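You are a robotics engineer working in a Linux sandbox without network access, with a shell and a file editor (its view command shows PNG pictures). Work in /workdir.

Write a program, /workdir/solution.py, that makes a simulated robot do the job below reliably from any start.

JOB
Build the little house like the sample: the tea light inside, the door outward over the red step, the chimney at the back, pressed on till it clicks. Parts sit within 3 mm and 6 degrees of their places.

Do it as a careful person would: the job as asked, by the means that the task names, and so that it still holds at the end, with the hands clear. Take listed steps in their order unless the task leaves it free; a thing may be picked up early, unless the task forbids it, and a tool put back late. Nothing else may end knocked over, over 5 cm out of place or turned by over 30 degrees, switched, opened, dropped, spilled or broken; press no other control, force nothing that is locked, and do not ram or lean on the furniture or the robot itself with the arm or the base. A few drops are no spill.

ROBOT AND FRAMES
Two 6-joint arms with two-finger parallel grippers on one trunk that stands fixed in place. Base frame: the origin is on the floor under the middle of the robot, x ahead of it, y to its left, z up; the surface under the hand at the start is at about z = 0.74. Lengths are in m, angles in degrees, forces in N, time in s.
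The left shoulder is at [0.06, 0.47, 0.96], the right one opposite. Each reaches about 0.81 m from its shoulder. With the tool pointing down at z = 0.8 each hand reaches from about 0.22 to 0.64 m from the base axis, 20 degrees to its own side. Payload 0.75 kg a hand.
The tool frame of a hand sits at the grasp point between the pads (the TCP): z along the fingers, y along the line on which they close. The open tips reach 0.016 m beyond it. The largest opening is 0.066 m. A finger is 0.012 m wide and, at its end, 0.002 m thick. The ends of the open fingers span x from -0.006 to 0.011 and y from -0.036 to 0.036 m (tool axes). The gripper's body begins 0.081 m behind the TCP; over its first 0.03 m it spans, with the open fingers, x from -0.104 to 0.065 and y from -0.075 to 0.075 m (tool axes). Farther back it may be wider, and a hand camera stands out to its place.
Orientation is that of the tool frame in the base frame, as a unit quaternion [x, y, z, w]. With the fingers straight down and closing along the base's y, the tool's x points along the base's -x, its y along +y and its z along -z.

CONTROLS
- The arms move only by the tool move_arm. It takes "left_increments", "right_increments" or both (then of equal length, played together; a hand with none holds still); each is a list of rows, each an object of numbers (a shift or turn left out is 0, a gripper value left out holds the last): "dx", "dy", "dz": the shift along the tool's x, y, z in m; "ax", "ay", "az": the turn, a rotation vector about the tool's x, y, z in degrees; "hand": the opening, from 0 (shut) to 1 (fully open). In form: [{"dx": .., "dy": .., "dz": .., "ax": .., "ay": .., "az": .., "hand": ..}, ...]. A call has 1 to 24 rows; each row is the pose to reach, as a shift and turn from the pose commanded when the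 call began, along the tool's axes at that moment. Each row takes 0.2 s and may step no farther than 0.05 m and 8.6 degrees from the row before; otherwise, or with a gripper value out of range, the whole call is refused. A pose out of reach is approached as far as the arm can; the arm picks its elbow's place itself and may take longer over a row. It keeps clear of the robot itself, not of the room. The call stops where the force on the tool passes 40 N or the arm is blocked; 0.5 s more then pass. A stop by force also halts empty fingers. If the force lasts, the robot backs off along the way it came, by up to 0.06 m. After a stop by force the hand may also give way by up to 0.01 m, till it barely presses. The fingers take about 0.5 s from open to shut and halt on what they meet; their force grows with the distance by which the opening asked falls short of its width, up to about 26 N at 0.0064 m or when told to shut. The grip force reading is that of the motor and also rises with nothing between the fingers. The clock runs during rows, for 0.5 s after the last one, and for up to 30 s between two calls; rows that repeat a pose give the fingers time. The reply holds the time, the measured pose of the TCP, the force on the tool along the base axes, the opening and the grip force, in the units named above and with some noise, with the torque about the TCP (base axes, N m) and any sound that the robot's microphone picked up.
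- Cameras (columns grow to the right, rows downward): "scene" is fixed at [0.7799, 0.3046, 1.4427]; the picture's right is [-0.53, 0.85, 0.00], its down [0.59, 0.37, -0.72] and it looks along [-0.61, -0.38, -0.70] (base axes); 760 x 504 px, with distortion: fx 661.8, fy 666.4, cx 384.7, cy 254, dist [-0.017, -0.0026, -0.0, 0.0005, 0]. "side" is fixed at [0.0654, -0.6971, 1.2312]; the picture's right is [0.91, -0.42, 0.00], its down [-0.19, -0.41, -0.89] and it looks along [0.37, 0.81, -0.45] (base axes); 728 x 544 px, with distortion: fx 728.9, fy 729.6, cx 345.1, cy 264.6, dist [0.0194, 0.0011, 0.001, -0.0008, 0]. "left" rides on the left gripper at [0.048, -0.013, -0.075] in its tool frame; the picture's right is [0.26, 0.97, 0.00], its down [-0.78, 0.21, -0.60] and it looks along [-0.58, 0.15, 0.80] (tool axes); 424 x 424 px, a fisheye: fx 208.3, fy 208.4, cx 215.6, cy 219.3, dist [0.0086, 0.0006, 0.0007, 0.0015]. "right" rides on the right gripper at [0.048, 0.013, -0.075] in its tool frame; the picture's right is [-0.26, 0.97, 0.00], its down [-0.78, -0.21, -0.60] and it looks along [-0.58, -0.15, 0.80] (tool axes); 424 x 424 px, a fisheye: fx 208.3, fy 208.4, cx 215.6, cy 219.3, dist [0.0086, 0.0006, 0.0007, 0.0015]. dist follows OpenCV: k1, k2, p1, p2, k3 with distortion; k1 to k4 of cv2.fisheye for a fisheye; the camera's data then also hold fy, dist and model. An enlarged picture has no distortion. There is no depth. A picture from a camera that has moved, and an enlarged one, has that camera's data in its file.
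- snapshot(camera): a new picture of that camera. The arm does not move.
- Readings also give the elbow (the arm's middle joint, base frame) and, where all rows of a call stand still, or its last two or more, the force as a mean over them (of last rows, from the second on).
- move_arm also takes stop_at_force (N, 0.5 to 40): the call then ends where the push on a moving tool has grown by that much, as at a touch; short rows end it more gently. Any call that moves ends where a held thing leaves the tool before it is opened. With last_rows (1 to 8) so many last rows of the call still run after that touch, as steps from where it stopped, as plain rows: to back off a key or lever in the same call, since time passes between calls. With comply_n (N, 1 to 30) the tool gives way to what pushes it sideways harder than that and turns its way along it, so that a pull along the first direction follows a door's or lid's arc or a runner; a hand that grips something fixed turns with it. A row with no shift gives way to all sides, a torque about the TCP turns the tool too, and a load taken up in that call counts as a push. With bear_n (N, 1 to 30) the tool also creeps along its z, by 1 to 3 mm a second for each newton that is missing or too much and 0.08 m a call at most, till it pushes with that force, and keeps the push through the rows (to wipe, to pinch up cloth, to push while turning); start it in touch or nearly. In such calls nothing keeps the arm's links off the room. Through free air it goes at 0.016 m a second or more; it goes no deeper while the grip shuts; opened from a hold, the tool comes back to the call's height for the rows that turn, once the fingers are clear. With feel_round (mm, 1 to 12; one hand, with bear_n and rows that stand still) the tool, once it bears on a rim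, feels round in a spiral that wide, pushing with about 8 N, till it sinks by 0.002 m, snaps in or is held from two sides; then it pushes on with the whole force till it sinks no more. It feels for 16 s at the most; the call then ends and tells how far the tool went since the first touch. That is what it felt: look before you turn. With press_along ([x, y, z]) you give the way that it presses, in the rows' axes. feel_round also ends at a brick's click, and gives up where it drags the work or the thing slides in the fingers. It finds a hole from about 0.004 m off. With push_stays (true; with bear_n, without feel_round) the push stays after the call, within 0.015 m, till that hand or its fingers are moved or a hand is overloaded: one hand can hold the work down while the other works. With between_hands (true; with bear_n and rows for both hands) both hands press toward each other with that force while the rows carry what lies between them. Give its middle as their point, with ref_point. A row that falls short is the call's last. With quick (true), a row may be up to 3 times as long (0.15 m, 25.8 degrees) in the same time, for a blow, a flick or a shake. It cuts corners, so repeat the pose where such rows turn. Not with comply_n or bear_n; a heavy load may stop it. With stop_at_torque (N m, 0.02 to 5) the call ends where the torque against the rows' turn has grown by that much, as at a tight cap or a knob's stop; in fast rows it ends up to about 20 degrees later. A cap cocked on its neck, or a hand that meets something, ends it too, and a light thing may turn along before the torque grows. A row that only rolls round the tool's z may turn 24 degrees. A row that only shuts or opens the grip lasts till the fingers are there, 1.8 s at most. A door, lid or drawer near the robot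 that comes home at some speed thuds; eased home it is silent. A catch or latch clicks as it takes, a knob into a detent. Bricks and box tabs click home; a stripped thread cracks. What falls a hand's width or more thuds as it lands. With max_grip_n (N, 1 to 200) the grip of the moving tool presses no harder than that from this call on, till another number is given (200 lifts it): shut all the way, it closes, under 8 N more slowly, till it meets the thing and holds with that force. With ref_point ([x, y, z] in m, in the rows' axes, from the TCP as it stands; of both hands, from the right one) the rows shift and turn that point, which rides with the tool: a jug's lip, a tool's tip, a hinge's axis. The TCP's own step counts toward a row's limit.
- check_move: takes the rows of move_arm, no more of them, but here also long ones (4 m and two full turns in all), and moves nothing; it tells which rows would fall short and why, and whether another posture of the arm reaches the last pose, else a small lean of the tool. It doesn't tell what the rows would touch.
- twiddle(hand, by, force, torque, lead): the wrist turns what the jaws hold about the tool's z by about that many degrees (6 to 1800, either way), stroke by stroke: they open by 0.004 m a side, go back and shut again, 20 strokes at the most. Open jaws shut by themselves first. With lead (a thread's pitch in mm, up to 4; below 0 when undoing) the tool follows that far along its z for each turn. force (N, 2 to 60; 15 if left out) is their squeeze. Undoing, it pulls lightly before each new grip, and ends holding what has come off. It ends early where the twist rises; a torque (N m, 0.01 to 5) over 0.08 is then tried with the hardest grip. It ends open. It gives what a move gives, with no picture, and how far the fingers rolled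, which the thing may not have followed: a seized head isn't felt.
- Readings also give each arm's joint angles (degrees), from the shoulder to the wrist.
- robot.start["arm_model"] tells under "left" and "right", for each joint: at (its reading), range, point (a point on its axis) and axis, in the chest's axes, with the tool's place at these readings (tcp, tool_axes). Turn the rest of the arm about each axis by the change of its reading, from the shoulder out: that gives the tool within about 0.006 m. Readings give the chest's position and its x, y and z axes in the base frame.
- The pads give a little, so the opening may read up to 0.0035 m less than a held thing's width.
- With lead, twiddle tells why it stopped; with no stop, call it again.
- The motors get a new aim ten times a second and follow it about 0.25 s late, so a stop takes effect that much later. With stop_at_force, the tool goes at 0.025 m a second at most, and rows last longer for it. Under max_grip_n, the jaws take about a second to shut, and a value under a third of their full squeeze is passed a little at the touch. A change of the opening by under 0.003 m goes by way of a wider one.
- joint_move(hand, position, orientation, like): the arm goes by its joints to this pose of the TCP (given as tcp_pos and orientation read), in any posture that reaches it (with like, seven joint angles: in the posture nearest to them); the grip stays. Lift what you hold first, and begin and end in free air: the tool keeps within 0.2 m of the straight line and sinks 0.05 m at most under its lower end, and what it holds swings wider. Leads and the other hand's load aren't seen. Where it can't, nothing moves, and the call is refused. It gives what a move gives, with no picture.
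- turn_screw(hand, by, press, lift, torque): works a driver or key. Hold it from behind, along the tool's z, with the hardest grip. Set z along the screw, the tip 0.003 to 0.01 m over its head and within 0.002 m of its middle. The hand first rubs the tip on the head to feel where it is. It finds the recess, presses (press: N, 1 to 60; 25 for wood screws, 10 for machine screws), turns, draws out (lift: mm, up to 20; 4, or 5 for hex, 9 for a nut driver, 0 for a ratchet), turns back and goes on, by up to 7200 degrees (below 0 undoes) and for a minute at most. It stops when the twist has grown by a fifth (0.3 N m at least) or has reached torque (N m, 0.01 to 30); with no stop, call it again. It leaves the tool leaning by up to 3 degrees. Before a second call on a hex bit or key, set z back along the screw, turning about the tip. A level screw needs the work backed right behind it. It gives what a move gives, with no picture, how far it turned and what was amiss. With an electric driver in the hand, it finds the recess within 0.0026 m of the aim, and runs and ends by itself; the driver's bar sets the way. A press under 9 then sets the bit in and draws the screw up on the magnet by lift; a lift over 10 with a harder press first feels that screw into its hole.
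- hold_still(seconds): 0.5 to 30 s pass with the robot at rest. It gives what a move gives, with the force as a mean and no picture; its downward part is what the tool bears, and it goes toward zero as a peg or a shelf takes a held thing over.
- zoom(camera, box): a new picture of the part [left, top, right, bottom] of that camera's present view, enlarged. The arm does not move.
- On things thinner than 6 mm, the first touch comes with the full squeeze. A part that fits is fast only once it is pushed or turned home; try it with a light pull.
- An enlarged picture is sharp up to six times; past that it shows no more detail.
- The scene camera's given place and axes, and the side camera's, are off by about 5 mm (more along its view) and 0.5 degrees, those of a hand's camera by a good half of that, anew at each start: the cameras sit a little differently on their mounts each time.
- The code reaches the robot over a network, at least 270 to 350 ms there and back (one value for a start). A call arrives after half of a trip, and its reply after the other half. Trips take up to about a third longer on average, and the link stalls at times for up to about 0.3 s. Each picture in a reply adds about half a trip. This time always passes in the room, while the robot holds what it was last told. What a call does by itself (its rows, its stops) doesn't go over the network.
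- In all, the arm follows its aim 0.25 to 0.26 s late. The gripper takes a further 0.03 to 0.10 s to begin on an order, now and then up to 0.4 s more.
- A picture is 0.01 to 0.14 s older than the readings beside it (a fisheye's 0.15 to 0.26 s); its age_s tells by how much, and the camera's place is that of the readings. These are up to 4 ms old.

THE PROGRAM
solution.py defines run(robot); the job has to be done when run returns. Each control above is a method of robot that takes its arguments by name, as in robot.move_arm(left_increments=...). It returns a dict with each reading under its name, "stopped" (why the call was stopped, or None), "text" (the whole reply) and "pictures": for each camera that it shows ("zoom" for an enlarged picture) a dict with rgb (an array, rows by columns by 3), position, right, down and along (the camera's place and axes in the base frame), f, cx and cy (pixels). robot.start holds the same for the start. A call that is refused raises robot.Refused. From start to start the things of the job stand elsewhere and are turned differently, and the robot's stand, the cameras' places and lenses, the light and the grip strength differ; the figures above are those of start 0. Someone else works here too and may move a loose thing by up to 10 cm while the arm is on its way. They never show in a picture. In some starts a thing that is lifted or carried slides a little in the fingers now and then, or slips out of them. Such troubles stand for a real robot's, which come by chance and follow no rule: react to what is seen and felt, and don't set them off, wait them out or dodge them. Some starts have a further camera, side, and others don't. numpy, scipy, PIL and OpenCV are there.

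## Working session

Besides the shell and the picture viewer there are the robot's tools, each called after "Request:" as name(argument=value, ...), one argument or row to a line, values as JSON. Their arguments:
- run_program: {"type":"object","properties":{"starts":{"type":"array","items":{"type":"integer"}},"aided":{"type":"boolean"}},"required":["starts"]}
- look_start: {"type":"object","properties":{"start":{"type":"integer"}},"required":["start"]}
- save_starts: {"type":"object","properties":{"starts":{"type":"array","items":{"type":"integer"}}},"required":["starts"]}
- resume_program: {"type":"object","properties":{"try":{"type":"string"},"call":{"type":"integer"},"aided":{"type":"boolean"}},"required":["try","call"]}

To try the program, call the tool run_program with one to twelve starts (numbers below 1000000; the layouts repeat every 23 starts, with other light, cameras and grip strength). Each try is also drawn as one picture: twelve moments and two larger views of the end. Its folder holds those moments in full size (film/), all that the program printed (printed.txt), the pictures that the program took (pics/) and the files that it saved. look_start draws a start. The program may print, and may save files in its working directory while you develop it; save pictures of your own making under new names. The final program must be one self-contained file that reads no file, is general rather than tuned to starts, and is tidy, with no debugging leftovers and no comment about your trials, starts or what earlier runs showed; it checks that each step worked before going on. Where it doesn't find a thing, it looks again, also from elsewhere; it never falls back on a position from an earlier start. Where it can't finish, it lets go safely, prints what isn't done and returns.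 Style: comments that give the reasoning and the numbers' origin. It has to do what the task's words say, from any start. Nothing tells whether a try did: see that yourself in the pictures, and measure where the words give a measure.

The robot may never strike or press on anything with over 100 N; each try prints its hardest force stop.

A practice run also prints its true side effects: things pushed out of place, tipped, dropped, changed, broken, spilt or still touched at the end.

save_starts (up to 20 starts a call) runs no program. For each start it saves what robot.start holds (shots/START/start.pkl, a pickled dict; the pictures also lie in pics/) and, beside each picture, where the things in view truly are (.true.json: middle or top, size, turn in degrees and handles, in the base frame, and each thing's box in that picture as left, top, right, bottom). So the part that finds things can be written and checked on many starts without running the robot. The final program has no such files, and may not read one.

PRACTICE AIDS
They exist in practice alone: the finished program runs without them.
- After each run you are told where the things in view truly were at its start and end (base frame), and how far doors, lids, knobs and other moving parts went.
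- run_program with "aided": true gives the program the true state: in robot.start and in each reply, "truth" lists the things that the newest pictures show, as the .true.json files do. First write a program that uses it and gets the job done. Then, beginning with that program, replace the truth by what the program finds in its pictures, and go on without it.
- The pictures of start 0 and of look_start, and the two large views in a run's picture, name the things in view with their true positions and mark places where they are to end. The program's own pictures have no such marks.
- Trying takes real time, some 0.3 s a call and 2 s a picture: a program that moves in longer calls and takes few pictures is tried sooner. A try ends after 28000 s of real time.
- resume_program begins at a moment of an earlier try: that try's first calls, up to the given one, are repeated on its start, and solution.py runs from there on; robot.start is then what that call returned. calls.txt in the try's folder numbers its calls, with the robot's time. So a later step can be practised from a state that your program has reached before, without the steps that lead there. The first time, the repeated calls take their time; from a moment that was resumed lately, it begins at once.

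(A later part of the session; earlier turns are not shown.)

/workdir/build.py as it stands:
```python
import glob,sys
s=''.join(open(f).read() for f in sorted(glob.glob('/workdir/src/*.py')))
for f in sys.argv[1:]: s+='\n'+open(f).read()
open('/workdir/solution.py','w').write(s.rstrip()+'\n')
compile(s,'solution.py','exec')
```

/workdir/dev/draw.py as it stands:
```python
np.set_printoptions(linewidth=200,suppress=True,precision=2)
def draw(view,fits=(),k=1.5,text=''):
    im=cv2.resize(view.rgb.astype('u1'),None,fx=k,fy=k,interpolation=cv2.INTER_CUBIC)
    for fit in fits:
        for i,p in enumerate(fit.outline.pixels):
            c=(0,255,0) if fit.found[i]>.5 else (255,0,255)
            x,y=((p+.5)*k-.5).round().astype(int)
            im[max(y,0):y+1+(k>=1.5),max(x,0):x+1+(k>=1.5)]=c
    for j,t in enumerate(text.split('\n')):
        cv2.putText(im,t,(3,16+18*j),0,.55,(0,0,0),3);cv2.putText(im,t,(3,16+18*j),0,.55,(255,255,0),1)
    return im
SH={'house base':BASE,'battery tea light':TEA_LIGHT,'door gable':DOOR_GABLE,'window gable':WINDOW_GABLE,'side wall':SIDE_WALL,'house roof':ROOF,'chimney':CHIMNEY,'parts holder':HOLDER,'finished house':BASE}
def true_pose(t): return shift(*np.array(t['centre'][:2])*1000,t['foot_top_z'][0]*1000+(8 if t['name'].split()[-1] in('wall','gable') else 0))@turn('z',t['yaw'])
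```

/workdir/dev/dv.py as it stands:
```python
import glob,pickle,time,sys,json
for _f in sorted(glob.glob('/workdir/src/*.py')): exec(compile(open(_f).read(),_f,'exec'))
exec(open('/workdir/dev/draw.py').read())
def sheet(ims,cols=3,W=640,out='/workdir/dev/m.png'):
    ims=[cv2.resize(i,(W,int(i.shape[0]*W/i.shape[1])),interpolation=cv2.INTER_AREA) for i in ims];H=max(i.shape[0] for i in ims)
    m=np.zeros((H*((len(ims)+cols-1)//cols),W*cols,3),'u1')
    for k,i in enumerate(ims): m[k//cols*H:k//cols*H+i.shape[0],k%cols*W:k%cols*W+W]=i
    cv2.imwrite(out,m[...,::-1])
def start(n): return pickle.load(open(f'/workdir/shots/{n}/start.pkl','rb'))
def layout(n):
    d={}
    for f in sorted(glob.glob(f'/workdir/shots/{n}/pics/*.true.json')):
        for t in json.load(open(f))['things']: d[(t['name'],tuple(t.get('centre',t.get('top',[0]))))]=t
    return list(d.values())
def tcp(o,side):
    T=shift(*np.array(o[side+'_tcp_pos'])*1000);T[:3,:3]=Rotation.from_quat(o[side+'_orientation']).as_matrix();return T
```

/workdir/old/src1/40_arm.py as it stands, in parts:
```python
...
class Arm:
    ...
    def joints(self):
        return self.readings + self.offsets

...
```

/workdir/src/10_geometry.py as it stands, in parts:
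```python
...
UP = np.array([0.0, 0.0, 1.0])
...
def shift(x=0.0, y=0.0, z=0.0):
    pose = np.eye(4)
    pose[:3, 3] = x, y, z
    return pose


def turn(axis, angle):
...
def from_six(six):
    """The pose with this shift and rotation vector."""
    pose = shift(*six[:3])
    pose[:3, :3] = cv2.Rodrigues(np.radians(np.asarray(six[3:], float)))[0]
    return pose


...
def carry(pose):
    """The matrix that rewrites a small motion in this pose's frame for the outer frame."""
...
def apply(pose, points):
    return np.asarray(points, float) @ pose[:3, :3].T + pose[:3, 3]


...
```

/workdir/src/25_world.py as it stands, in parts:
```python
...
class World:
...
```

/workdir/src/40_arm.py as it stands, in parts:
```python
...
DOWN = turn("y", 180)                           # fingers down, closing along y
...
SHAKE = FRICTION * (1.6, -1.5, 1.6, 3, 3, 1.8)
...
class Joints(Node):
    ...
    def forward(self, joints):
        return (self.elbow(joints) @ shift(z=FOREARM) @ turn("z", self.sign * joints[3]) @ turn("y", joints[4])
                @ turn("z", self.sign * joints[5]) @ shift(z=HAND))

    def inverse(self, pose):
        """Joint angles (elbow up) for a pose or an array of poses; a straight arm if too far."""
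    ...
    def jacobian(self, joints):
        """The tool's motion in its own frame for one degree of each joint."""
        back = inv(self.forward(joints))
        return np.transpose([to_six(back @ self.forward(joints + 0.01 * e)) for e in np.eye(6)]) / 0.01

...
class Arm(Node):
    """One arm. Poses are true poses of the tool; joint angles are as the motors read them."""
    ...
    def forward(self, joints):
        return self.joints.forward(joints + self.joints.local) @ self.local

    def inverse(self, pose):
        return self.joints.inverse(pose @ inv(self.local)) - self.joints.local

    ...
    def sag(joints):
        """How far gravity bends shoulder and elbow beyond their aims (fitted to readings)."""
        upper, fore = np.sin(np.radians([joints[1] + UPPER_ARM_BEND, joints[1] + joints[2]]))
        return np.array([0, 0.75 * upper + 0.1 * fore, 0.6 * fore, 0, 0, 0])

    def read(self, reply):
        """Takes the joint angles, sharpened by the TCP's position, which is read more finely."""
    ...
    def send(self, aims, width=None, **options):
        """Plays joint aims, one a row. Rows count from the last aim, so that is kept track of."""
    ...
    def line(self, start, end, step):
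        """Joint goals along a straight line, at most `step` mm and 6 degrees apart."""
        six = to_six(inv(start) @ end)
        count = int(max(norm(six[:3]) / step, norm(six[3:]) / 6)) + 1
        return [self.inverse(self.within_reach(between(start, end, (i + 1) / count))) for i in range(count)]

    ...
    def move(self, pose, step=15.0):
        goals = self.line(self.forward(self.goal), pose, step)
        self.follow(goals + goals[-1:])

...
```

```bash
cd /workdir && cat dev/b2.py; cat > dev/c1.py <<'E'
exec(open('/workdir/dev/dv.py').read())
def calls(run):
    log=pickle.load(open(f'/workdir/runs/{run}/log.pkl','rb'));W=World();out=[]
    for side in('left','right'):
        class R: start=log[0][2]
        a=Arm(R,W,side);aim=a.aim
        for i,(n,k,o) in enumerate(log):
            if n=='move_arm' and side+'_increments' in k:
                P=[aim@from_six(np.array([r[x] for x in('dx','dy','dz','ax','ay','az')])*(1e3,1e3,1e3,1,1,1)) for r in k[side+'_increments']]
                Q=a.joints.inverse(np.array(P));Q=np.array([q+a.sag(q) for q in Q]);q0=a.joints.readings;a.read(o);aim=P[-1]
                if o['stopped']: aim=a.joints.forward(a.joints.readings-a.sag(a.joints.readings))
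                out.append(dict(i=i,side=side,Q=Q,q0=q0,q=a.joints.readings,F=a.force,a=a,t=o['time_s']))
    return out
if __name__=='__main__':
  D=[];C=[]
  for run in sys.argv[1:]:
    c=calls(run);grp=[]
    def flush():
        if len(grp)>=3:
            e=np.array([g['q']-g['Q'][-1] for g in grp]);d=(e-e.mean(0))*np.sqrt(len(e)/(len(e)-1));D.extend(d)
            g=grp[0];J=g['a'].joints.jacobian(g['q']);T=turn('z',-g['a'].joints.sign*g['q'][0])@g['a'].joints.forward(g['q']);T[:3,3]=0;C.extend(d@(carry(T)@J).T)
            print(run[-7:],g['i'],g['side'][0],g['q'].round(),len(e),'mean',e.mean(0))
    for x in c:
        gl=len(x['Q'])>=11 and np.abs(x['Q'][-2]-x['Q'][-3])[1]>.8
        if gl and np.abs(x['Q'][-1]-x['q0']).max()<1.2 and len(x['Q'])<=13 and (not grp or np.abs(x['q']-grp[0]['q']).max()<3): grp.append(x)
        else: flush();grp=[]
  D=np.array(D);C=np.array(C);print(len(D),'joint sd',D.std(0).round(3)*100,'cart sd (radial,tang,z)',C.std(0));print(np.corrcoef(D.T));print(np.corrcoef(C.T))
E
python3 dev/c1.py 013_start18 013_start5 | tail -50
```

```text
exec(open('/workdir/dev/dv.py').read())
log=pickle.load(open(sys.argv[1]+'/log.pkl','rb'));a,b=int(sys.argv[2]),int(sys.argv[3]);side=sys.argv[4] if len(sys.argv)>4 else 'left'
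class R: start=log[0][2]
A=Arm(R,World(),side);aim=A.aim
for i,(n,k,o) in enumerate(log):
    if side+'_increments' in k:
        r=k[side+'_increments'][-1];aim=aim@from_six(np.array([r[x] for x in('dx','dy','dz','ax','ay','az')])*(1e3,1e3,1e3,1,1,1));A.read(o)
        q=A.joints.readings;qa=A.joints.inverse(aim);J=A.joints.jacobian(q);Rm=A.pose[:3,:3]
        tau=J[:3].T@(Rm.T@A.force)*57.3/1000+J[3:].T@(Rm.T@o[side+'_moment'])
        if i==a: q0=qa
        if a<=i<b: print(i,((qa-q0)*100).round().astype(int),((q-q0)*100).round().astype(int),tau)
start18 53 r [39. 41. 80. -0. 59. 13.] 5 mean [ 0.06  0.01  0.16 -0.11 -0.16 -0.09]
start18 75 r [ 59.  38.  78. -16.  58.  71.] 3 mean [ 0.04  0.4   0.21 -0.1  -0.13  0.11]
start18 90 r [36. 26. 99. -4. 41. 13.] 5 mean [-0.05  0.17  0.23 -0.09 -0.04 -0.05]
start18 100 r [36. 26. 99. -4. 41. 13.] 5 mean [ 0.05  0.19  0.12 -0.1  -0.02 -0.05]
start18 110 r [36. 26. 99. -4. 40. 13.] 6 mean [ 0.02  0.    0.07  0.05 -0.05 -0.1 ]
start18 132 r [ 66.  50.  58. -27.  66.  80.] 4 mean [ 0.05  0.33  0.01 -0.03 -0.04 -0.07]
start18 150 r [ 47.  25. 103. -20.  30.  36.] 5 mean [ 0.01  0.21  0.17 -0.22 -0.01  0.05]
start18 160 r [ 47.  25. 103. -19.  30.  36.] 8 mean [ 0.03  0.27  0.13 -0.36 -0.1   0.1 ]
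start18 173 r [ 47.  25. 104. -19.  30.  36.] 5 mean [ 0.03  0.15  0.05 -0.2   0.03  0.1 ]
start18 207 r [ 46.  31.  83. -16.  71. 116.] 3 mean [ 0.14  0.28  0.09 -0.01 -0.16  0.07]
start18 226 r [ 70.  56.  44. -36.  72.  84.] 4 mean [-0.03  0.14 -0.01  0.09 -0.22 -0.04]
start18 232 r [ 70.  57.  46. -36.  71.  84.] 4 mean [-0.02  0.65  0.43 -0.04 -0.31  0.09]
start18 246 r [  25.   40.   72.   36.   74. -104.] 4 mean [ 0.03  0.03  0.   -0.32 -0.18 -0.25]
start18 255 r [  25.   40.   72.   37.   73. -104.] 6 mean [ 0.06  0.29 -0.19 -0.26 -0.12 -0.09]
start18 278 r [ 32.   5. 134.  -3.  37.  26.] 4 mean [-0.09  0.16  0.1  -0.04 -0.28 -0.21]
start18 284 r [ 32.   6. 134.  -4.  36.  27.] 3 mean [ 0.05  0.18  0.09 -0.11 -0.   -0.05]
start18 297 r [39. 29. 81. -2. 66. 14.] 6 mean [-0.01  0.36  0.15  0.   -0.05 -0.07]
start18 320 r [ 28.  27. 106.  -0.  46.  92.] 4 mean [-0.01  0.15 -0.08  0.06  0.05 -0.04]
start18 335 r [39. 38. 58. -2. 84. 13.] 8 mean [ 0.07  0.13  0.21 -0.04 -0.16 -0.04]
start18 348 r [38. 39. 60. -2. 82. 13.] 3 mean [-0.02 -0.64 -0.28 -0.05  0.02 -0.07]
_start5 144 l [ 45.  48.  61.  19.  54. -50.] 8 mean [-0.06  0.16  0.03 -0.24  0.12  0.03]
_start5 168 l [ 52.  17. 118. -35.  31.  74.] 6 mean [-0.02 -0.01  0.14  0.21  0.07 -0.17]
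_start5 185 l [ 50.  39.  77.  19.  45. -46.] 8 mean [-0.06  0.21  0.05 -0.23  0.13  0.1 ]
_start5 198 l [ 51.  39.  78.  20.  45. -46.] 4 mean [-0.04  0.23 -0.08 -0.32  0.2  -0.02]
_start5 207 l [ 51.  39.  77.  20.  45. -46.] 4 mean [-0.08  0.05 -0.04 -0.28  0.25  0.05]
_start5 216 l [ 51.  39.  78.  20.  45. -46.] 5 mean [ 0.07  0.29 -0.03 -0.41  0.3   0.08]
_start5 226 l [ 51.  39.  78.  20.  44. -46.] 7 mean [-0.05  0.15 -0.04 -0.28  0.18  0.06]
_start5 250 l [ 57.  17. 113. -40.  37.  81.] 7 mean [-0.08 -0.   -0.    0.26  0.1  -0.29]
_start5 268 l [ 64.  56.  41. -31.  72.  76.] 5 mean [ 0.12  0.24 -0.15  0.21  0.25 -0.01]
_start5 305 l [ 56.  45.  58. -15.  70.  66.] 5 mean [-0.1   0.61 -0.11  0.1   0.32 -0.09]
_start5 315 l [ 56.  45.  58. -15.  70.  66.] 8 mean [-0.21  0.18 -0.06  0.07  0.14 -0.09]
_start5 52 r [56. 36. 93. -1. 44. -8.] 6 mean [-0.03  0.1   0.02  0.04  0.16 -0.06]
_start5 68 r [47. 56. 52. -2. 64. -3.] 4 mean [ 0.02  0.39  0.17  0.07  0.13 -0.06]
_start5 76 r [47. 56. 51. -2. 65. -2.] 3 mean [-0.11 -0.06  0.26  0.11  0.02 -0.1 ]
_start5 81 r [47. 56. 51. -2. 65. -2.] 8 mean [ 0.    0.15  0.16  0.07 -0.   -0.08]
_start5 106 r [48. 58. 48. -8. 69. 31.] 7 mean [-0.03  0.16  0.13  0.16  0.01 -0.1 ]
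190 joint sd [ 5.7 16.3 18.8 13.9 18.9 15.5] cart sd (radial,tang,z) [0.78 0.58 1.67 0.09 0.21 0.12]
[[ 1.    0.19 -0.08  0.    0.02  0.19]
 [ 0.19  1.   -0.18 -0.15 -0.01  0.14]
 [-0.08 -0.18  1.    0.01 -0.61 -0.01]
 [ 0.   -0.15  0.01  1.    0.05 -0.59]
 [ 0.02 -0.01 -0.61  0.05  1.   -0.04]
 [ 0.19  0.14 -0.01 -0.59 -0.04  1.  ]]
[[ 1.    0.08  0.61  0.04 -0.81  0.05]
 [ 0.08  1.    0.    0.49 -0.03  0.23]
 [ 0.61  0.    1.    0.04 -0.74 -0.04]
 [ 0.04  0.49  0.04  1.   -0.04 -0.23]
 [-0.81 -0.03 -0.74 -0.04  1.   -0.06]
 [ 0.05  0.23 -0.04 -0.23 -0.06  1.  ]]
```

```bash
cd /workdir; cat > dev/c2.py <<'E'
__name__='x';exec(open('/workdir/dev/c1.py').read())
run=sys.argv[1];log=pickle.load(open(f'/workdir/runs/{run}/log.pkl','rb'))
E=[];T=[]
for x in calls(run):
    a=x['a'];J=a.joints.jacobian(x['q']);Rm=a.joints.forward(x['q'])[:3,:3]
    tau=J[:3].T@(Rm.T@x['F'])*57.3/1000+J[3:].T@(Rm.T@log[x['i']][2][x['side']+'_moment']);e=x['q']-x['Q'][-1];E.append(e);T.append(tau)
    if int(sys.argv[2])<=x['i']<=int(sys.argv[3]): print(x['i'],e,tau,x['F'],(J[:3].T@(Rm.T@UP)*57.3).round())
E=np.array(E);T=np.array(T);print([np.polyfit(E[:,k],T[:,k],1)[0].round(2) for k in range(6)])
E
python3 dev/c2.py 013_start18 346 353; python3 dev/c2.py 013_start5 115 119; python3 - <<'E'
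import pickle
l=pickle.load(open('/workdir/runs/013_start18/log.pkl','rb'));print(l[347][2]['text'])
l=pickle.load(open('/workdir/runs/013_start5/log.pkl','rb'));print(l[349][2]['right_tcp_pos'],l[350][2]['text'])
E
du -sh runs/013*; df -h /workdir | tail -1
```

```text
346 [-0.   -0.12  0.29 -0.1  -0.43 -0.19] [-0.13  0.92  0.8  -0.07  0.24 -0.04] [-0.9 -1.1 -1.7] [  -0. -528. -295.   -6.    2.   -0.]
347 [-0.02 -0.02 -0.28 -0.01 -0.01 -0.12] [-0.26 -0.93 -0.78 -0.2  -0.22  0.01] [1.3 0.4 1.7] [  -0. -529. -295.   -5.    2.    0.]
348 [-0.05 -0.13 -0.62 -0.02  0.1  -0.03] [-0.23 -2.65 -1.62 -0.17 -0.14 -0.03] [0.8 0.  4.9] [   0. -530. -296.   -5.    1.   -0.]
349 [ 0.02 -0.66 -0.27 -0.13  0.19 -0.04] [ 0.23 -1.79 -0.28  0.09  0.64 -0.04] [-2.9 -1.8  3.6] [  -0. -529. -296.   -6.    1.   -0.]
350 [-0.03 -1.14  0.05 -0.01 -0.24 -0.15] [-0.49 -3.12 -1.05 -0.17  0.61 -0.03] [-2.  -2.8  6.1] [   0. -529. -298.   -5.   -2.   -0.]
351 [-0.03 -1.19 -0.37 -0.11 -0.29 -0.15] [ 0.54 -5.08 -3.26  0.17 -0.32 -0.03] [1.  2.  9.6] [  -0. -532. -300.   -6.   -3.    0.]
352 [-0.05 -1.74  0.08 -0.12 -0.53 -0.16] [-0.05 -5.89 -3.17 -0.12  0.11 -0.07] [-0.4 -0.6 11.2] [   0. -531. -301.   -6.   -5.    0.]
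353 [-0.06 -1.32 -1.07 -0.12  0.03  0.03] [-0.08 -5.68 -2.86 -0.09  0.23 -0.03] [-1.2 -1.2 10.7] [  -0. -534. -301.   -6.   -5.    0.]
[np.float64(0.19), np.float64(1.15), np.float64(0.93), np.float64(0.01), np.float64(0.17), np.float64(0.05)]
115 [-0.12 -0.37  0.21  0.27 -0.06 -0.1 ] [-0.09 -0.15  0.14  0.12  0.16 -0.09] [-0.63 -1.17  0.54] [  -0. -597. -309.  -23.  -22.    0.]
116 [-2.48  0.36 -0.27 -0.69 -0.04 -0.87] [-2.98 -2.54 -2.76 -1.41 -1.3  -0.27] [9.4 2.9 2.3] [  -0. -583. -298.  -34.  -13.   -0.]
117 [-2.18 -0.21 -0.01 -0.74  0.26 -0.2 ] [-2.73 -0.72  0.03 -0.77  0.33  0.17] [ 2.  -4.6  1.6] [   0. -583. -298.  -34.  -13.    0.]
118 [-0.04 -0.08  0.07  0.18  0.02 -0.21] [ 0.26 -0.35  0.07  0.19  0.23  0.04] [-1.2 -0.7  1. ] [   0. -583. -299.  -34.  -13.   -0.]
119 [-0.03 -0.08  0.07 -0.01  0.02 -0.21] [-0.11 -0.01  0.33 -0.02  0.35 -0.03] [-0.78 -1.32  0.59] [  -0. -583. -299.  -34.  -13.   -0.]
[np.float64(0.14), np.float64(0.03), np.float64(-0.01), np.float64(0.02), np.float64(0.03), np.float64(-0.0)]
time_s: 791.6
left_tcp_pos: [0.284, 0.4219, 1.0564]
left_orientation: [-0.016, 1.0, -0.012, 0.005]
left_wrist_force: [-0.6, -0.1, 0.5]
left_moment: [-0.01, -0.01, -0.02]
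left_grip_width: 0.0299
left_grasp_force: 0.0
left_joint angles: [11.1, -25.1, 0.0, 115.3, 1.3, 89.2, 12.9]
left_elbow: [-0.011, 0.4839, 1.2592]
right_tcp_pos: [0.4779, -0.1456, 0.9139]
right_orientation: [-0.22, 0.975, -0.015, 0.001]
right_wrist_force: [1.3, 0.4, 1.7]
right_moment: [-0.09, -0.04, -0.01]
right_grip_width: 0.0172
right_grasp_force: 20.6
right_joint angles: [38.4, 38.7, 0.0, 59.6, -1.6, 82.3, 13.2]
right_elbow: [0.2428, -0.3258, 1.156]
right joints allow a turn about the tool's z of: [160.0, -180.0]
chest position: [0.0001, -0.0, 0.96]
chest axes: [[1.0, 0.0, 0.0], [0.0, 1.0, 0.0], [0.0, 0.0, 1.0]]
heard: snap
[0.443, -0.1827, 0.8232] time_s: 781.2
left_tcp_pos: [0.2907, 0.4266, 1.0626]
left_orientation: [-0.017, 1.0, 0.011, 0.004]
left_wrist_force: [1.0, 0.2, 0.4]
left_moment: [0.02, 0.03, -0.02]
left_grip_width: 0.0198
left_grasp_force: 0.0
left_joint angles: [11.8, -23.6, 0.0, 113.0, -1.4, 90.6, 13.7]
left_elbow: [-0.0041, 0.4803, 1.2584]
right_tcp_pos: [0.4462, -0.1809, 0.9522]
right_orientation: [-0.112, 0.99, -0.018, 0.088]
right_wrist_force: [1.8, 0.5, 0.4]
right_moment: [0.0, 0.01, 0.02]
right_grip_width: 0.0
right_grasp_force: 24.8
right_joint angles: [39.8, 21.3, 0.0, 82.0, -7.7, 69.5, 29.0]
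right_elbow: [0.1873, -0.3675, 1.2178]
right joints allow a turn about the tool's z of: [140.0, -200.0]
chest position: [0.0001, -0.0, 0.9601]
chest axes: [[1.0, 0.0, 0.0], [0.0, 1.0, 0.0], [0.0, 0.0, 1.0]]
stopped in row 11 (right hand): the held thing left the tool; the commanded pose is now the measured one
172M	runs/013_start18
168M	runs/013_start5
/dev/vda        252G  2.4G   79G   3% /
```

```bash
cd /workdir && cat > dev/x4.py <<'E'
def run(robot):
    import pickle
    W=World();a=Arm(robot,W,'right');rng=np.random.default_rng(1);out=[]
    pats={'a':(1,1,.45,9),'b':(1.5,1,.45,12),'c':(2,1,.5,12),'d':(2,1,.5,20),'e':(2.8,1,.6,20),'f':(2,2,.2,16)}
    for pi,pose in enumerate([shift(430,-150,900)@turn('z',35)@turn('y',-25)@DOWN,shift(400,-20,900)@turn('z',-10)@turn('y',-20)@DOWN]):
        a.move(pose,20);g=a.inverse(pose)
        for rep in range(6):
            for n,(big,wr,end,rows) in pats.items():
                a.move(shift(*rng.normal(size=2)*2,8*(-1)**rep)@pose,5)
                goals=a.line(a.forward(a.goal),pose,4.)[-3:]
                top=np.array([big]*3+[wr]*3);sizes=[top]*len(goals)+[*np.linspace(top,np.full(6,end),rows),top*0]
                a.goal,a.lead=g,np.zeros(6)
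                a.send([q+SHAKE*(-1)**i*s for i,(q,s) in enumerate(zip(goals+[g]*30,sizes))])
                out.append((pi,n,rep,a.joints.readings-g,apply(turn('z',-g[0]),apply(a.pose,(0,0,60))-apply(pose,(0,0,60)))))
    pickle.dump(out,open('out.pkl','wb'))
E
python3 build.py dev/x4.py
```

```text
(no output)
```

Request:
run_program(
  starts=[18,5,6,8],
  aided=true,
)

```text
start 18: the program ran to its end; ended at 441 s after 146 calls; force stops 0; side effects: none; picture: runs/014_start18/film.png
truly, at the start (base frame, m): house base middle [0.446, -0.163, 0.754], turned -63.0 degrees; battery tea light middle [0.284, -0.217, 0.758], turned -35.0 degrees; door gable middle [0.382, -0.008, 0.801], turned -3.0 degrees; window gable middle [0.386, 0.068, 0.801], turned -3.0 degrees; side wall middle [0.384, 0.03, 0.782], turned -3.0 degrees; side wall middle [0.38, -0.045, 0.782], turned -3.0 degrees; house roof middle [0.313, -0.32, 0.777], turned -81.0 degrees; chimney middle [0.417, -0.275, 0.752], turned -89.0 degrees; parts holder middle [0.383, 0.011, 0.748], turned -93.0 degrees; blue rag middle [0.589, 0.066, 0.743], its own corners [[0.507, 0.136, 0.743], [0.519, -0.011, 0.743], [0.665, -0.003, 0.746], [0.654, 0.144, 0.743]], 100% lying open; finished house middle [0.463, -0.439, 0.823], turned -115.0 degrees; sample card middle [0.299, -0.465, 0.752], turned -90.0 degrees
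truly, at the end (base frame, m): house base middle [0.446, -0.163, 0.754], turned -63.0 degrees; battery tea light middle [0.284, -0.217, 0.758], turned -35.0 degrees; door gable middle [0.382, -0.008, 0.801], turned -3.0 degrees; window gable middle [0.386, 0.068, 0.801], turned -3.0 degrees; side wall middle [0.384, 0.03, 0.782], turned -3.0 degrees; side wall middle [0.38, -0.045, 0.782], turned -3.0 degrees; house roof middle [0.313, -0.32, 0.777], turned -81.0 degrees; chimney middle [0.417, -0.275, 0.752], turned -89.0 degrees; parts holder middle [0.383, 0.011, 0.748], turned -93.0 degrees; blue rag middle [0.589, 0.066, 0.743], its own corners [[0.507, 0.136, 0.743], [0.519, -0.011, 0.743], [0.665, -0.003, 0.746], [0.654, 0.144, 0.743]], 100% lying open; finished house middle [0.463, -0.439, 0.823], turned -115.0 degrees; pine shelf block middle [0.762, 0.075, 0.749], turned -94.0 degrees; sample card middle [0.299, -0.465, 0.752], turned -90.0 degrees

start 5: the program ran to its end; ended at 439 s after 146 calls; force stops 0; side effects: none; picture: runs/014_start5/film.png
truly, at the start (base frame, m): house base middle [0.471, -0.036, 0.754], turned 15.0 degrees; battery tea light middle [0.326, -0.063, 0.758], turned 139.0 degrees; door gable middle [0.371, 0.138, 0.801], turned -7.0 degrees; window gable middle [0.38, 0.214, 0.801], turned -7.0 degrees; side wall middle [0.376, 0.176, 0.782], turned -7.0 degrees; side wall middle [0.366, 0.101, 0.782], turned -7.0 degrees; house roof middle [0.441, -0.176, 0.777], turned -83.0 degrees; chimney middle [0.231, 0.012, 0.752], turned 12.0 degrees; parts holder middle [0.373, 0.157, 0.748], turned -97.0 degrees; sample card middle [0.299, -0.315, 0.752], turned -90.0 degrees; finished house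 middle [0.449, -0.341, 0.823], turned -85.0 degrees
truly, at the end (base frame, m): house base middle [0.471, -0.036, 0.754], turned 15.0 degrees; battery tea light middle [0.326, -0.063, 0.758], turned 139.0 degrees; door gable middle [0.371, 0.138, 0.801], turned -7.0 degrees; window gable middle [0.38, 0.214, 0.801], turned -7.0 degrees; side wall middle [0.376, 0.176, 0.782], turned -7.0 degrees; side wall middle [0.366, 0.101, 0.782], turned -7.0 degrees; house roof middle [0.441, -0.176, 0.777], turned -83.0 degrees; chimney middle [0.231, 0.012, 0.752], turned 12.0 degrees; parts holder middle [0.373, 0.157, 0.748], turned -97.0 degrees; blue rag middle [0.589, 0.216, 0.743], its own corners [[0.507, 0.286, 0.743], [0.519, 0.139, 0.743], [0.665, 0.147, 0.746], [0.654, 0.294, 0.743]], 100% lying open; sample card middle [0.299, -0.315, 0.752], turned -90.0 degrees; finished house middle [0.449, -0.341, 0.823], turned -85.0 degrees

start 6: the program ran to its end; ended at 423 s after 146 calls; force stops 0; side effects: none; picture: runs/014_start6/film.png
truly, at the start (base frame, m): house base middle [0.467, -0.264, 0.754], turned -115.0 degrees; battery tea light middle [0.369, -0.127, 0.758], turned -102.0 degrees; door gable middle [0.355, -0.005, 0.801], turned -7.0 degrees; window gable middle [0.365, 0.071, 0.801], turned -7.0 degrees; side wall middle [0.36, 0.033, 0.782], turned -7.0 degrees; side wall middle [0.35, -0.042, 0.782], turned -7.0 degrees; house roof middle [0.313, -0.347, 0.777], turned -93.0 degrees; chimney middle [0.293, -0.147, 0.752], turned 177.0 degrees; parts holder middle [0.358, 0.014, 0.748], turned -97.0 degrees; finished house middle [0.457, -0.504, 0.823], turned -70.0 degrees; sample card middle [0.299,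 -0.465, 0.752], turned -90.0 degrees; blue rag middle [0.589, 0.066, 0.743], its own corners [[0.507, 0.136, 0.743], [0.519, -0.011, 0.743], [0.665, -0.003, 0.746], [0.654, 0.144, 0.743]], 100% lying open; staff middle [0.425, -0.687, 0.817], turned -90.0 degrees; toy drum middle [0.34, -0.7, 0.752], turned -90.0 degrees; hat bobble middle [0.28, -0.7, 0.749], turned -90.0 degrees; nutcracker arm middle [0.425, -0.735, 0.78], turned -90.0 degrees
truly, at the end (base frame, m): house base middle [0.467, -0.264, 0.754], turned -115.0 degrees; battery tea light middle [0.369, -0.127, 0.758], turned -102.0 degrees; door gable middle [0.355, -0.005, 0.801], turned -7.0 degrees; window gable middle [0.365, 0.071, 0.801], turned -7.0 degrees; side wall middle [0.36, 0.033, 0.782], turned -7.0 degrees; side wall middle [0.35, -0.042, 0.782], turned -7.0 degrees; house roof middle [0.313, -0.347, 0.777], turned -93.0 degrees; chimney middle [0.293, -0.147, 0.752], turned 177.0 degrees; parts holder middle [0.358, 0.014, 0.748], turned -97.0 degrees; blue rag middle [0.589, 0.066, 0.743], its own corners [[0.507, 0.136, 0.743], [0.519, -0.011, 0.743], [0.665, -0.003, 0.746], [0.654, 0.144, 0.743]], 100% lying open; pine shelf block middle [0.762, 0.075, 0.749], turned -94.0 degrees; sample card middle [0.299, -0.465, 0.752], turned -90.0 degrees; finished house middle [0.457, -0.504, 0.823], turned -70.0 degrees; narrow foam brush middle [0.863, -0.128, 0.745], turned -4.0 degrees; wide foam brush middle [0.863, -0.019, 0.745], turned 5.0 degrees; medium foam brush middle [0.867, -0.079, 0.745], turned 2.0 degrees

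start 8: the program ran to its end; ended at 446 s after 146 calls; force stops 0; side effects: none; picture: runs/014_start8/film.png
truly, at the start (base frame, m): house base middle [0.453, -0.005, 0.754], turned -175.0 degrees; battery tea light middle [0.285, -0.006, 0.758], turned -63.0 degrees; door gable middle [0.365, 0.167, 0.801], turned -17.0 degrees; window gable middle [0.386, 0.24, 0.801], turned -17.0 degrees; side wall middle [0.376, 0.204, 0.782], turned -17.0 degrees; side wall middle [0.354, 0.131, 0.782], turned -17.0 degrees; house roof middle [0.327, -0.132, 0.777], turned -90.0 degrees; chimney middle [0.344, 0.029, 0.752], turned 91.0 degrees; parts holder middle [0.37, 0.185, 0.748], turned -107.0 degrees; sample card middle [0.299, -0.265, 0.752], turned -90.0 degrees; finished house middle [0.415, -0.294, 0.823], turned -76.0 degrees; blue rag middle [0.589, 0.266, 0.743], its own corners [[0.507, 0.336, 0.743], [0.519, 0.189, 0.743], [0.665, 0.197, 0.746], [0.654, 0.344, 0.743]], 100% lying open
truly, at the end (base frame, m): house base middle [0.453, -0.005, 0.754], turned -175.0 degrees; battery tea light middle [0.285, -0.006, 0.758], turned -63.0 degrees; door gable middle [0.365, 0.167, 0.801], turned -17.0 degrees; window gable middle [0.386, 0.24, 0.801], turned -17.0 degrees; side wall middle [0.376, 0.204, 0.782], turned -17.0 degrees; side wall middle [0.354, 0.131, 0.782], turned -17.0 degrees; house roof middle [0.327, -0.132, 0.777], turned -90.0 degrees; chimney middle [0.344, 0.029, 0.752], turned 91.0 degrees; parts holder middle [0.37, 0.185, 0.748], turned -107.0 degrees; finished house middle [0.415, -0.294, 0.823], turned -76.0 degrees; sample card middle [0.299, -0.265, 0.752], turned -90.0 degrees; blue rag middle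 [0.589, 0.266, 0.743], its own corners [[0.507, 0.336, 0.743], [0.519, 0.189, 0.743], [0.665, 0.197, 0.746], [0.654, 0.344, 0.743]], 100% lying open
```

```bash
cd /workdir; cat > dev/c3.py <<'E'
import pickle,glob,sys,numpy as np
np.set_printoptions(linewidth=200,suppress=True,precision=2)
R=[pickle.load(open(f,'rb')) for f in sorted(glob.glob(f'/workdir/runs/{sys.argv[1]}_*/out.pkl'))]
for n in sorted({x[1] for x in R[0]}):
    S=[];H=[];M=[]
    for r in R:
        for p in(0,1):
            e=np.array([np.r_[x[3],x[4]] for x in r if x[0]==p and x[1]==n]);h=(e[::2].mean(0)-e[1::2].mean(0))/2
            S.append((e[::2].var(0,ddof=1)+e[1::2].var(0,ddof=1))/2);H.append(h);M.append(e.mean(0))
    print(n,'sd',np.sqrt(np.mean(S,0)),'hyst',np.mean(H,0)[[1,2,4,6,8]],'z by run',np.array(H)[:,8].round(1))
    print('  mean',np.mean(M,0),'+-',np.std(M,0))
E
python3 dev/c3.py 014
```

```text
a sd [0.13 1.02 0.45 0.37 0.54 0.33 2.32 1.72 6.91] hyst [-0.36 -0.01  0.11  0.34  3.2 ] z by run [2.3 4.1 2.4 2.8 2.5 5.5 2.8 3.2]
  mean [ -1.97  -2.6    6.34   0.02  -5.66  -6.1  -10.21 -14.23  -7.96] +- [ 3.47  5.16 10.96  0.37 10.09 10.65 15.28 24.99  9.04]
b sd [0.13 1.05 0.53 0.37 0.4  0.32 2.38 1.67 6.34] hyst [-0.21  0.07  0.02 -0.1   1.48] z by run [0.1 3.  0.9 0.9 0.5 3.9 1.1 1.4]
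  mean [ -1.96  -2.69   6.4    0.09  -5.66  -6.1  -10.25 -13.85  -7.49] +- [ 3.43  5.2  10.99  0.35 10.02 10.6  15.63 24.74  8.9 ]
c sd [0.16 1.1  0.6  0.38 0.53 0.36 2.54 1.91 7.05] hyst [-0.11  0.    0.08 -0.19  0.88] z by run [ 0.   2.4  0.3  0.5  0.4  2.6 -0.3  1.1]
  mean [ -1.97  -2.69   6.4    0.11  -5.66  -6.07 -10.3  -13.96  -7.47] +- [ 3.45  5.17 10.97  0.34 10.04 10.63 15.52 24.88  9.11]
d sd [0.16 1.06 0.52 0.36 0.53 0.34 2.11 1.9  7.06] hyst [-0.1   0.03  0.04 -0.15  0.7 ] z by run [-1.   3.5  0.1 -0.3  0.2  3.5 -0.  -0.3]
  mean [ -1.97  -2.65   6.38   0.02  -5.66  -6.04 -10.24 -14.19  -7.64] +- [ 3.46  5.15 10.99  0.36 10.07 10.7  15.5  24.87  9.49]
e sd [0.08 0.78 0.26 0.29 0.37 0.31 1.29 1.1  5.85] hyst [-0.04  0.03  0.07 -0.41  0.17] z by run [-0.3  0.8  0.2  0.4 -0.5  1.9 -0.7 -0.7]
  mean [ -1.97  -2.55   6.32   0.06  -5.67  -6.05 -10.06 -14.12  -8.16] +- [ 3.45  5.05 10.97  0.32 10.16 10.63 15.27 24.99  9.95]
f sd [0.08 0.7  0.2  0.3  0.52 0.34 1.23 1.03 5.54] hyst [-0.05  0.03  0.05 -0.34  0.16] z by run [-0.2 -0.  -0.3 -0.4 -0.2  2.9 -0.5 -0.1]
  mean [ -1.97  -2.55   6.32   0.02  -5.69  -6.07  -9.97 -14.25  -8.23] +- [ 3.43  5.03 10.95  0.32 10.13 10.57 15.38 25.03 10.21]
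```

```bash
cd /workdir && sed -i 's/for p in(0,1)/for p in range(int(sys.argv[2]))/' dev/c3.py; python3 dev/c3.py 014 1; python3 - <<'E'
import pickle,numpy as np
np.set_printoptions(linewidth=200,suppress=True,precision=2)
r=pickle.load(open('/workdir/runs/014_start18/out.pkl','rb'))
for n in 'aef':
  for x in r:
    if x[0]==0 and x[1]==n: print(x[1:])
E
```

```text
a sd [0.07 0.14 0.14 0.17 0.12 0.18 0.74 0.74 0.73] hyst [-0.22 -0.11  0.09  0.82  2.5 ] z by run [2.3 2.4 2.5 2.8]
  mean [ 0.06  0.25  0.07 -0.11  0.21  0.02 -1.84  0.16 -3.07] +- [0.06 0.06 0.06 0.22 0.07 0.16 0.45 0.37 0.53]
b sd [0.09 0.08 0.13 0.16 0.16 0.22 0.71 0.68 0.65] hyst [-0.09  0.03 -0.03  0.07  0.64] z by run [0.1 0.9 0.5 1.1]
  mean [ 0.02  0.25  0.05 -0.01  0.19  0.01 -1.61  0.07 -2.9 ] +- [0.05 0.08 0.07 0.16 0.06 0.19 0.22 0.18 0.46]
c sd [0.06 0.11 0.13 0.15 0.2  0.2  1.08 0.57 0.91] hyst [-0.03  0.01  0.03 -0.12  0.12] z by run [ 0.   0.3  0.4 -0.3]
  mean [ 0.03  0.2   0.08  0.01  0.21  0.03 -1.77  0.22 -2.66] +- [0.05 0.05 0.1  0.22 0.04 0.19 0.51 0.28 0.29]
d sd [0.07 0.1  0.11 0.18 0.13 0.21 0.65 0.78 0.89] hyst [ 0.01  0.03 -0.02 -0.1  -0.18] z by run [-1.   0.1  0.2 -0. ]
  mean [ 0.02  0.25  0.04 -0.11  0.17  0.12 -1.48 -0.19 -2.79] +- [0.07 0.06 0.04 0.1  0.02 0.12 0.11 0.4  0.38]
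e sd [0.05 0.09 0.13 0.13 0.13 0.23 0.74 0.35 0.79] hyst [-0.02  0.07  0.01 -0.5  -0.3 ] z by run [-0.3  0.2 -0.5 -0.7]
  mean [ 0.03  0.27  0.04  0.02  0.18  0.07 -1.58  0.27 -3.07] +- [0.04 0.07 0.04 0.16 0.04 0.13 0.27 0.11 0.39]
f sd [0.09 0.13 0.17 0.19 0.2  0.18 0.83 0.81 1.14] hyst [-0.    0.03  0.05 -0.41 -0.28] z by run [-0.2 -0.3 -0.2 -0.5]
  mean [ 0.02  0.29 -0.02 -0.01  0.24 -0.02 -1.48  0.12 -2.94] +- [0.05 0.08 0.06 0.21 0.06 0.21 0.43 0.35 0.46]
('a', 0, array([ 0.09,  0.07,  0.02, -0.08,  0.29,  0.01]), array([-1.48,  0.5 , -1.3 ]))
('a', 1, array([ 0.22,  0.41,  0.31, -0.38,  0.07,  0.31]), array([-3.14,  0.95, -5.73]))
('a', 2, array([ 0.15, -0.02,  0.13, -0.07,  0.27, -0.09]), array([-1.86,  1.05, -1.11]))
('a', 3, array([-0.  ,  0.28,  0.53, -0.48, -0.01,  0.31]), array([-4.06, -1.29, -5.76]))
('a', 4, array([ 0.2 ,  0.37, -0.13, -0.08, -0.01,  0.21]), array([ 0.21,  1.57, -2.46]))
('a', 5, array([ 0.11,  0.8 ,  0.01, -0.38,  0.18,  0.11]), array([-2.34, -0.12, -7.42]))
('e', 0, array([ 0.11,  0.28,  0.07, -0.28,  0.22,  0.31]), array([-1.87,  0.22, -3.27]))
('e', 1, array([ 0.02,  0.4 , -0.11, -0.08,  0.07, -0.29]), array([-0.37, -0.04, -3.06]))
('e', 2, array([ 0.05,  0.3 ,  0.32, -0.07,  0.18,  0.11]), array([-3.52,  0.16, -5.06]))
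('e', 3, array([ 0.19,  0.35,  0.02, -0.38, -0.03,  0.51]), array([-0.67,  0.71, -3.2 ]))
('e', 4, array([ 0.1 ,  0.34, -0.07, -0.08,  0.28,  0.11]), array([-1.34,  0.59, -3.12]))
('e', 5, array([ 0.1 ,  0.3 ,  0.11, -0.28,  0.17,  0.41]), array([-1.98,  0.09, -3.65]))
('f', 0, array([ 0.1 ,  0.44,  0.  , -0.08,  0.26,  0.21]), array([-1.94,  0.57, -4.38]))
('f', 1, array([ 0.11,  0.25,  0.14, -0.08,  0.18,  0.11]), array([-2.14,  0.77, -3.42]))
('f', 2, array([0.21, 0.08, 0.08, 0.02, 0.36, 0.01]), array([-2.16,  1.84, -1.95]))
('f', 3, array([-0.15,  0.17, -0.25, -0.17,  0.7 , -0.29]), array([-1.58, -1.99, -1.2 ]))
('f', 4, array([ 0.16,  0.25,  0.21, -0.17,  0.36,  0.21]), array([-3.34,  0.85, -4.21]))
('f', 5, array([ 0.18,  0.58, -0.1 , -0.28,  0.18,  0.21]), array([-1.14,  0.82, -4.8 ]))
```

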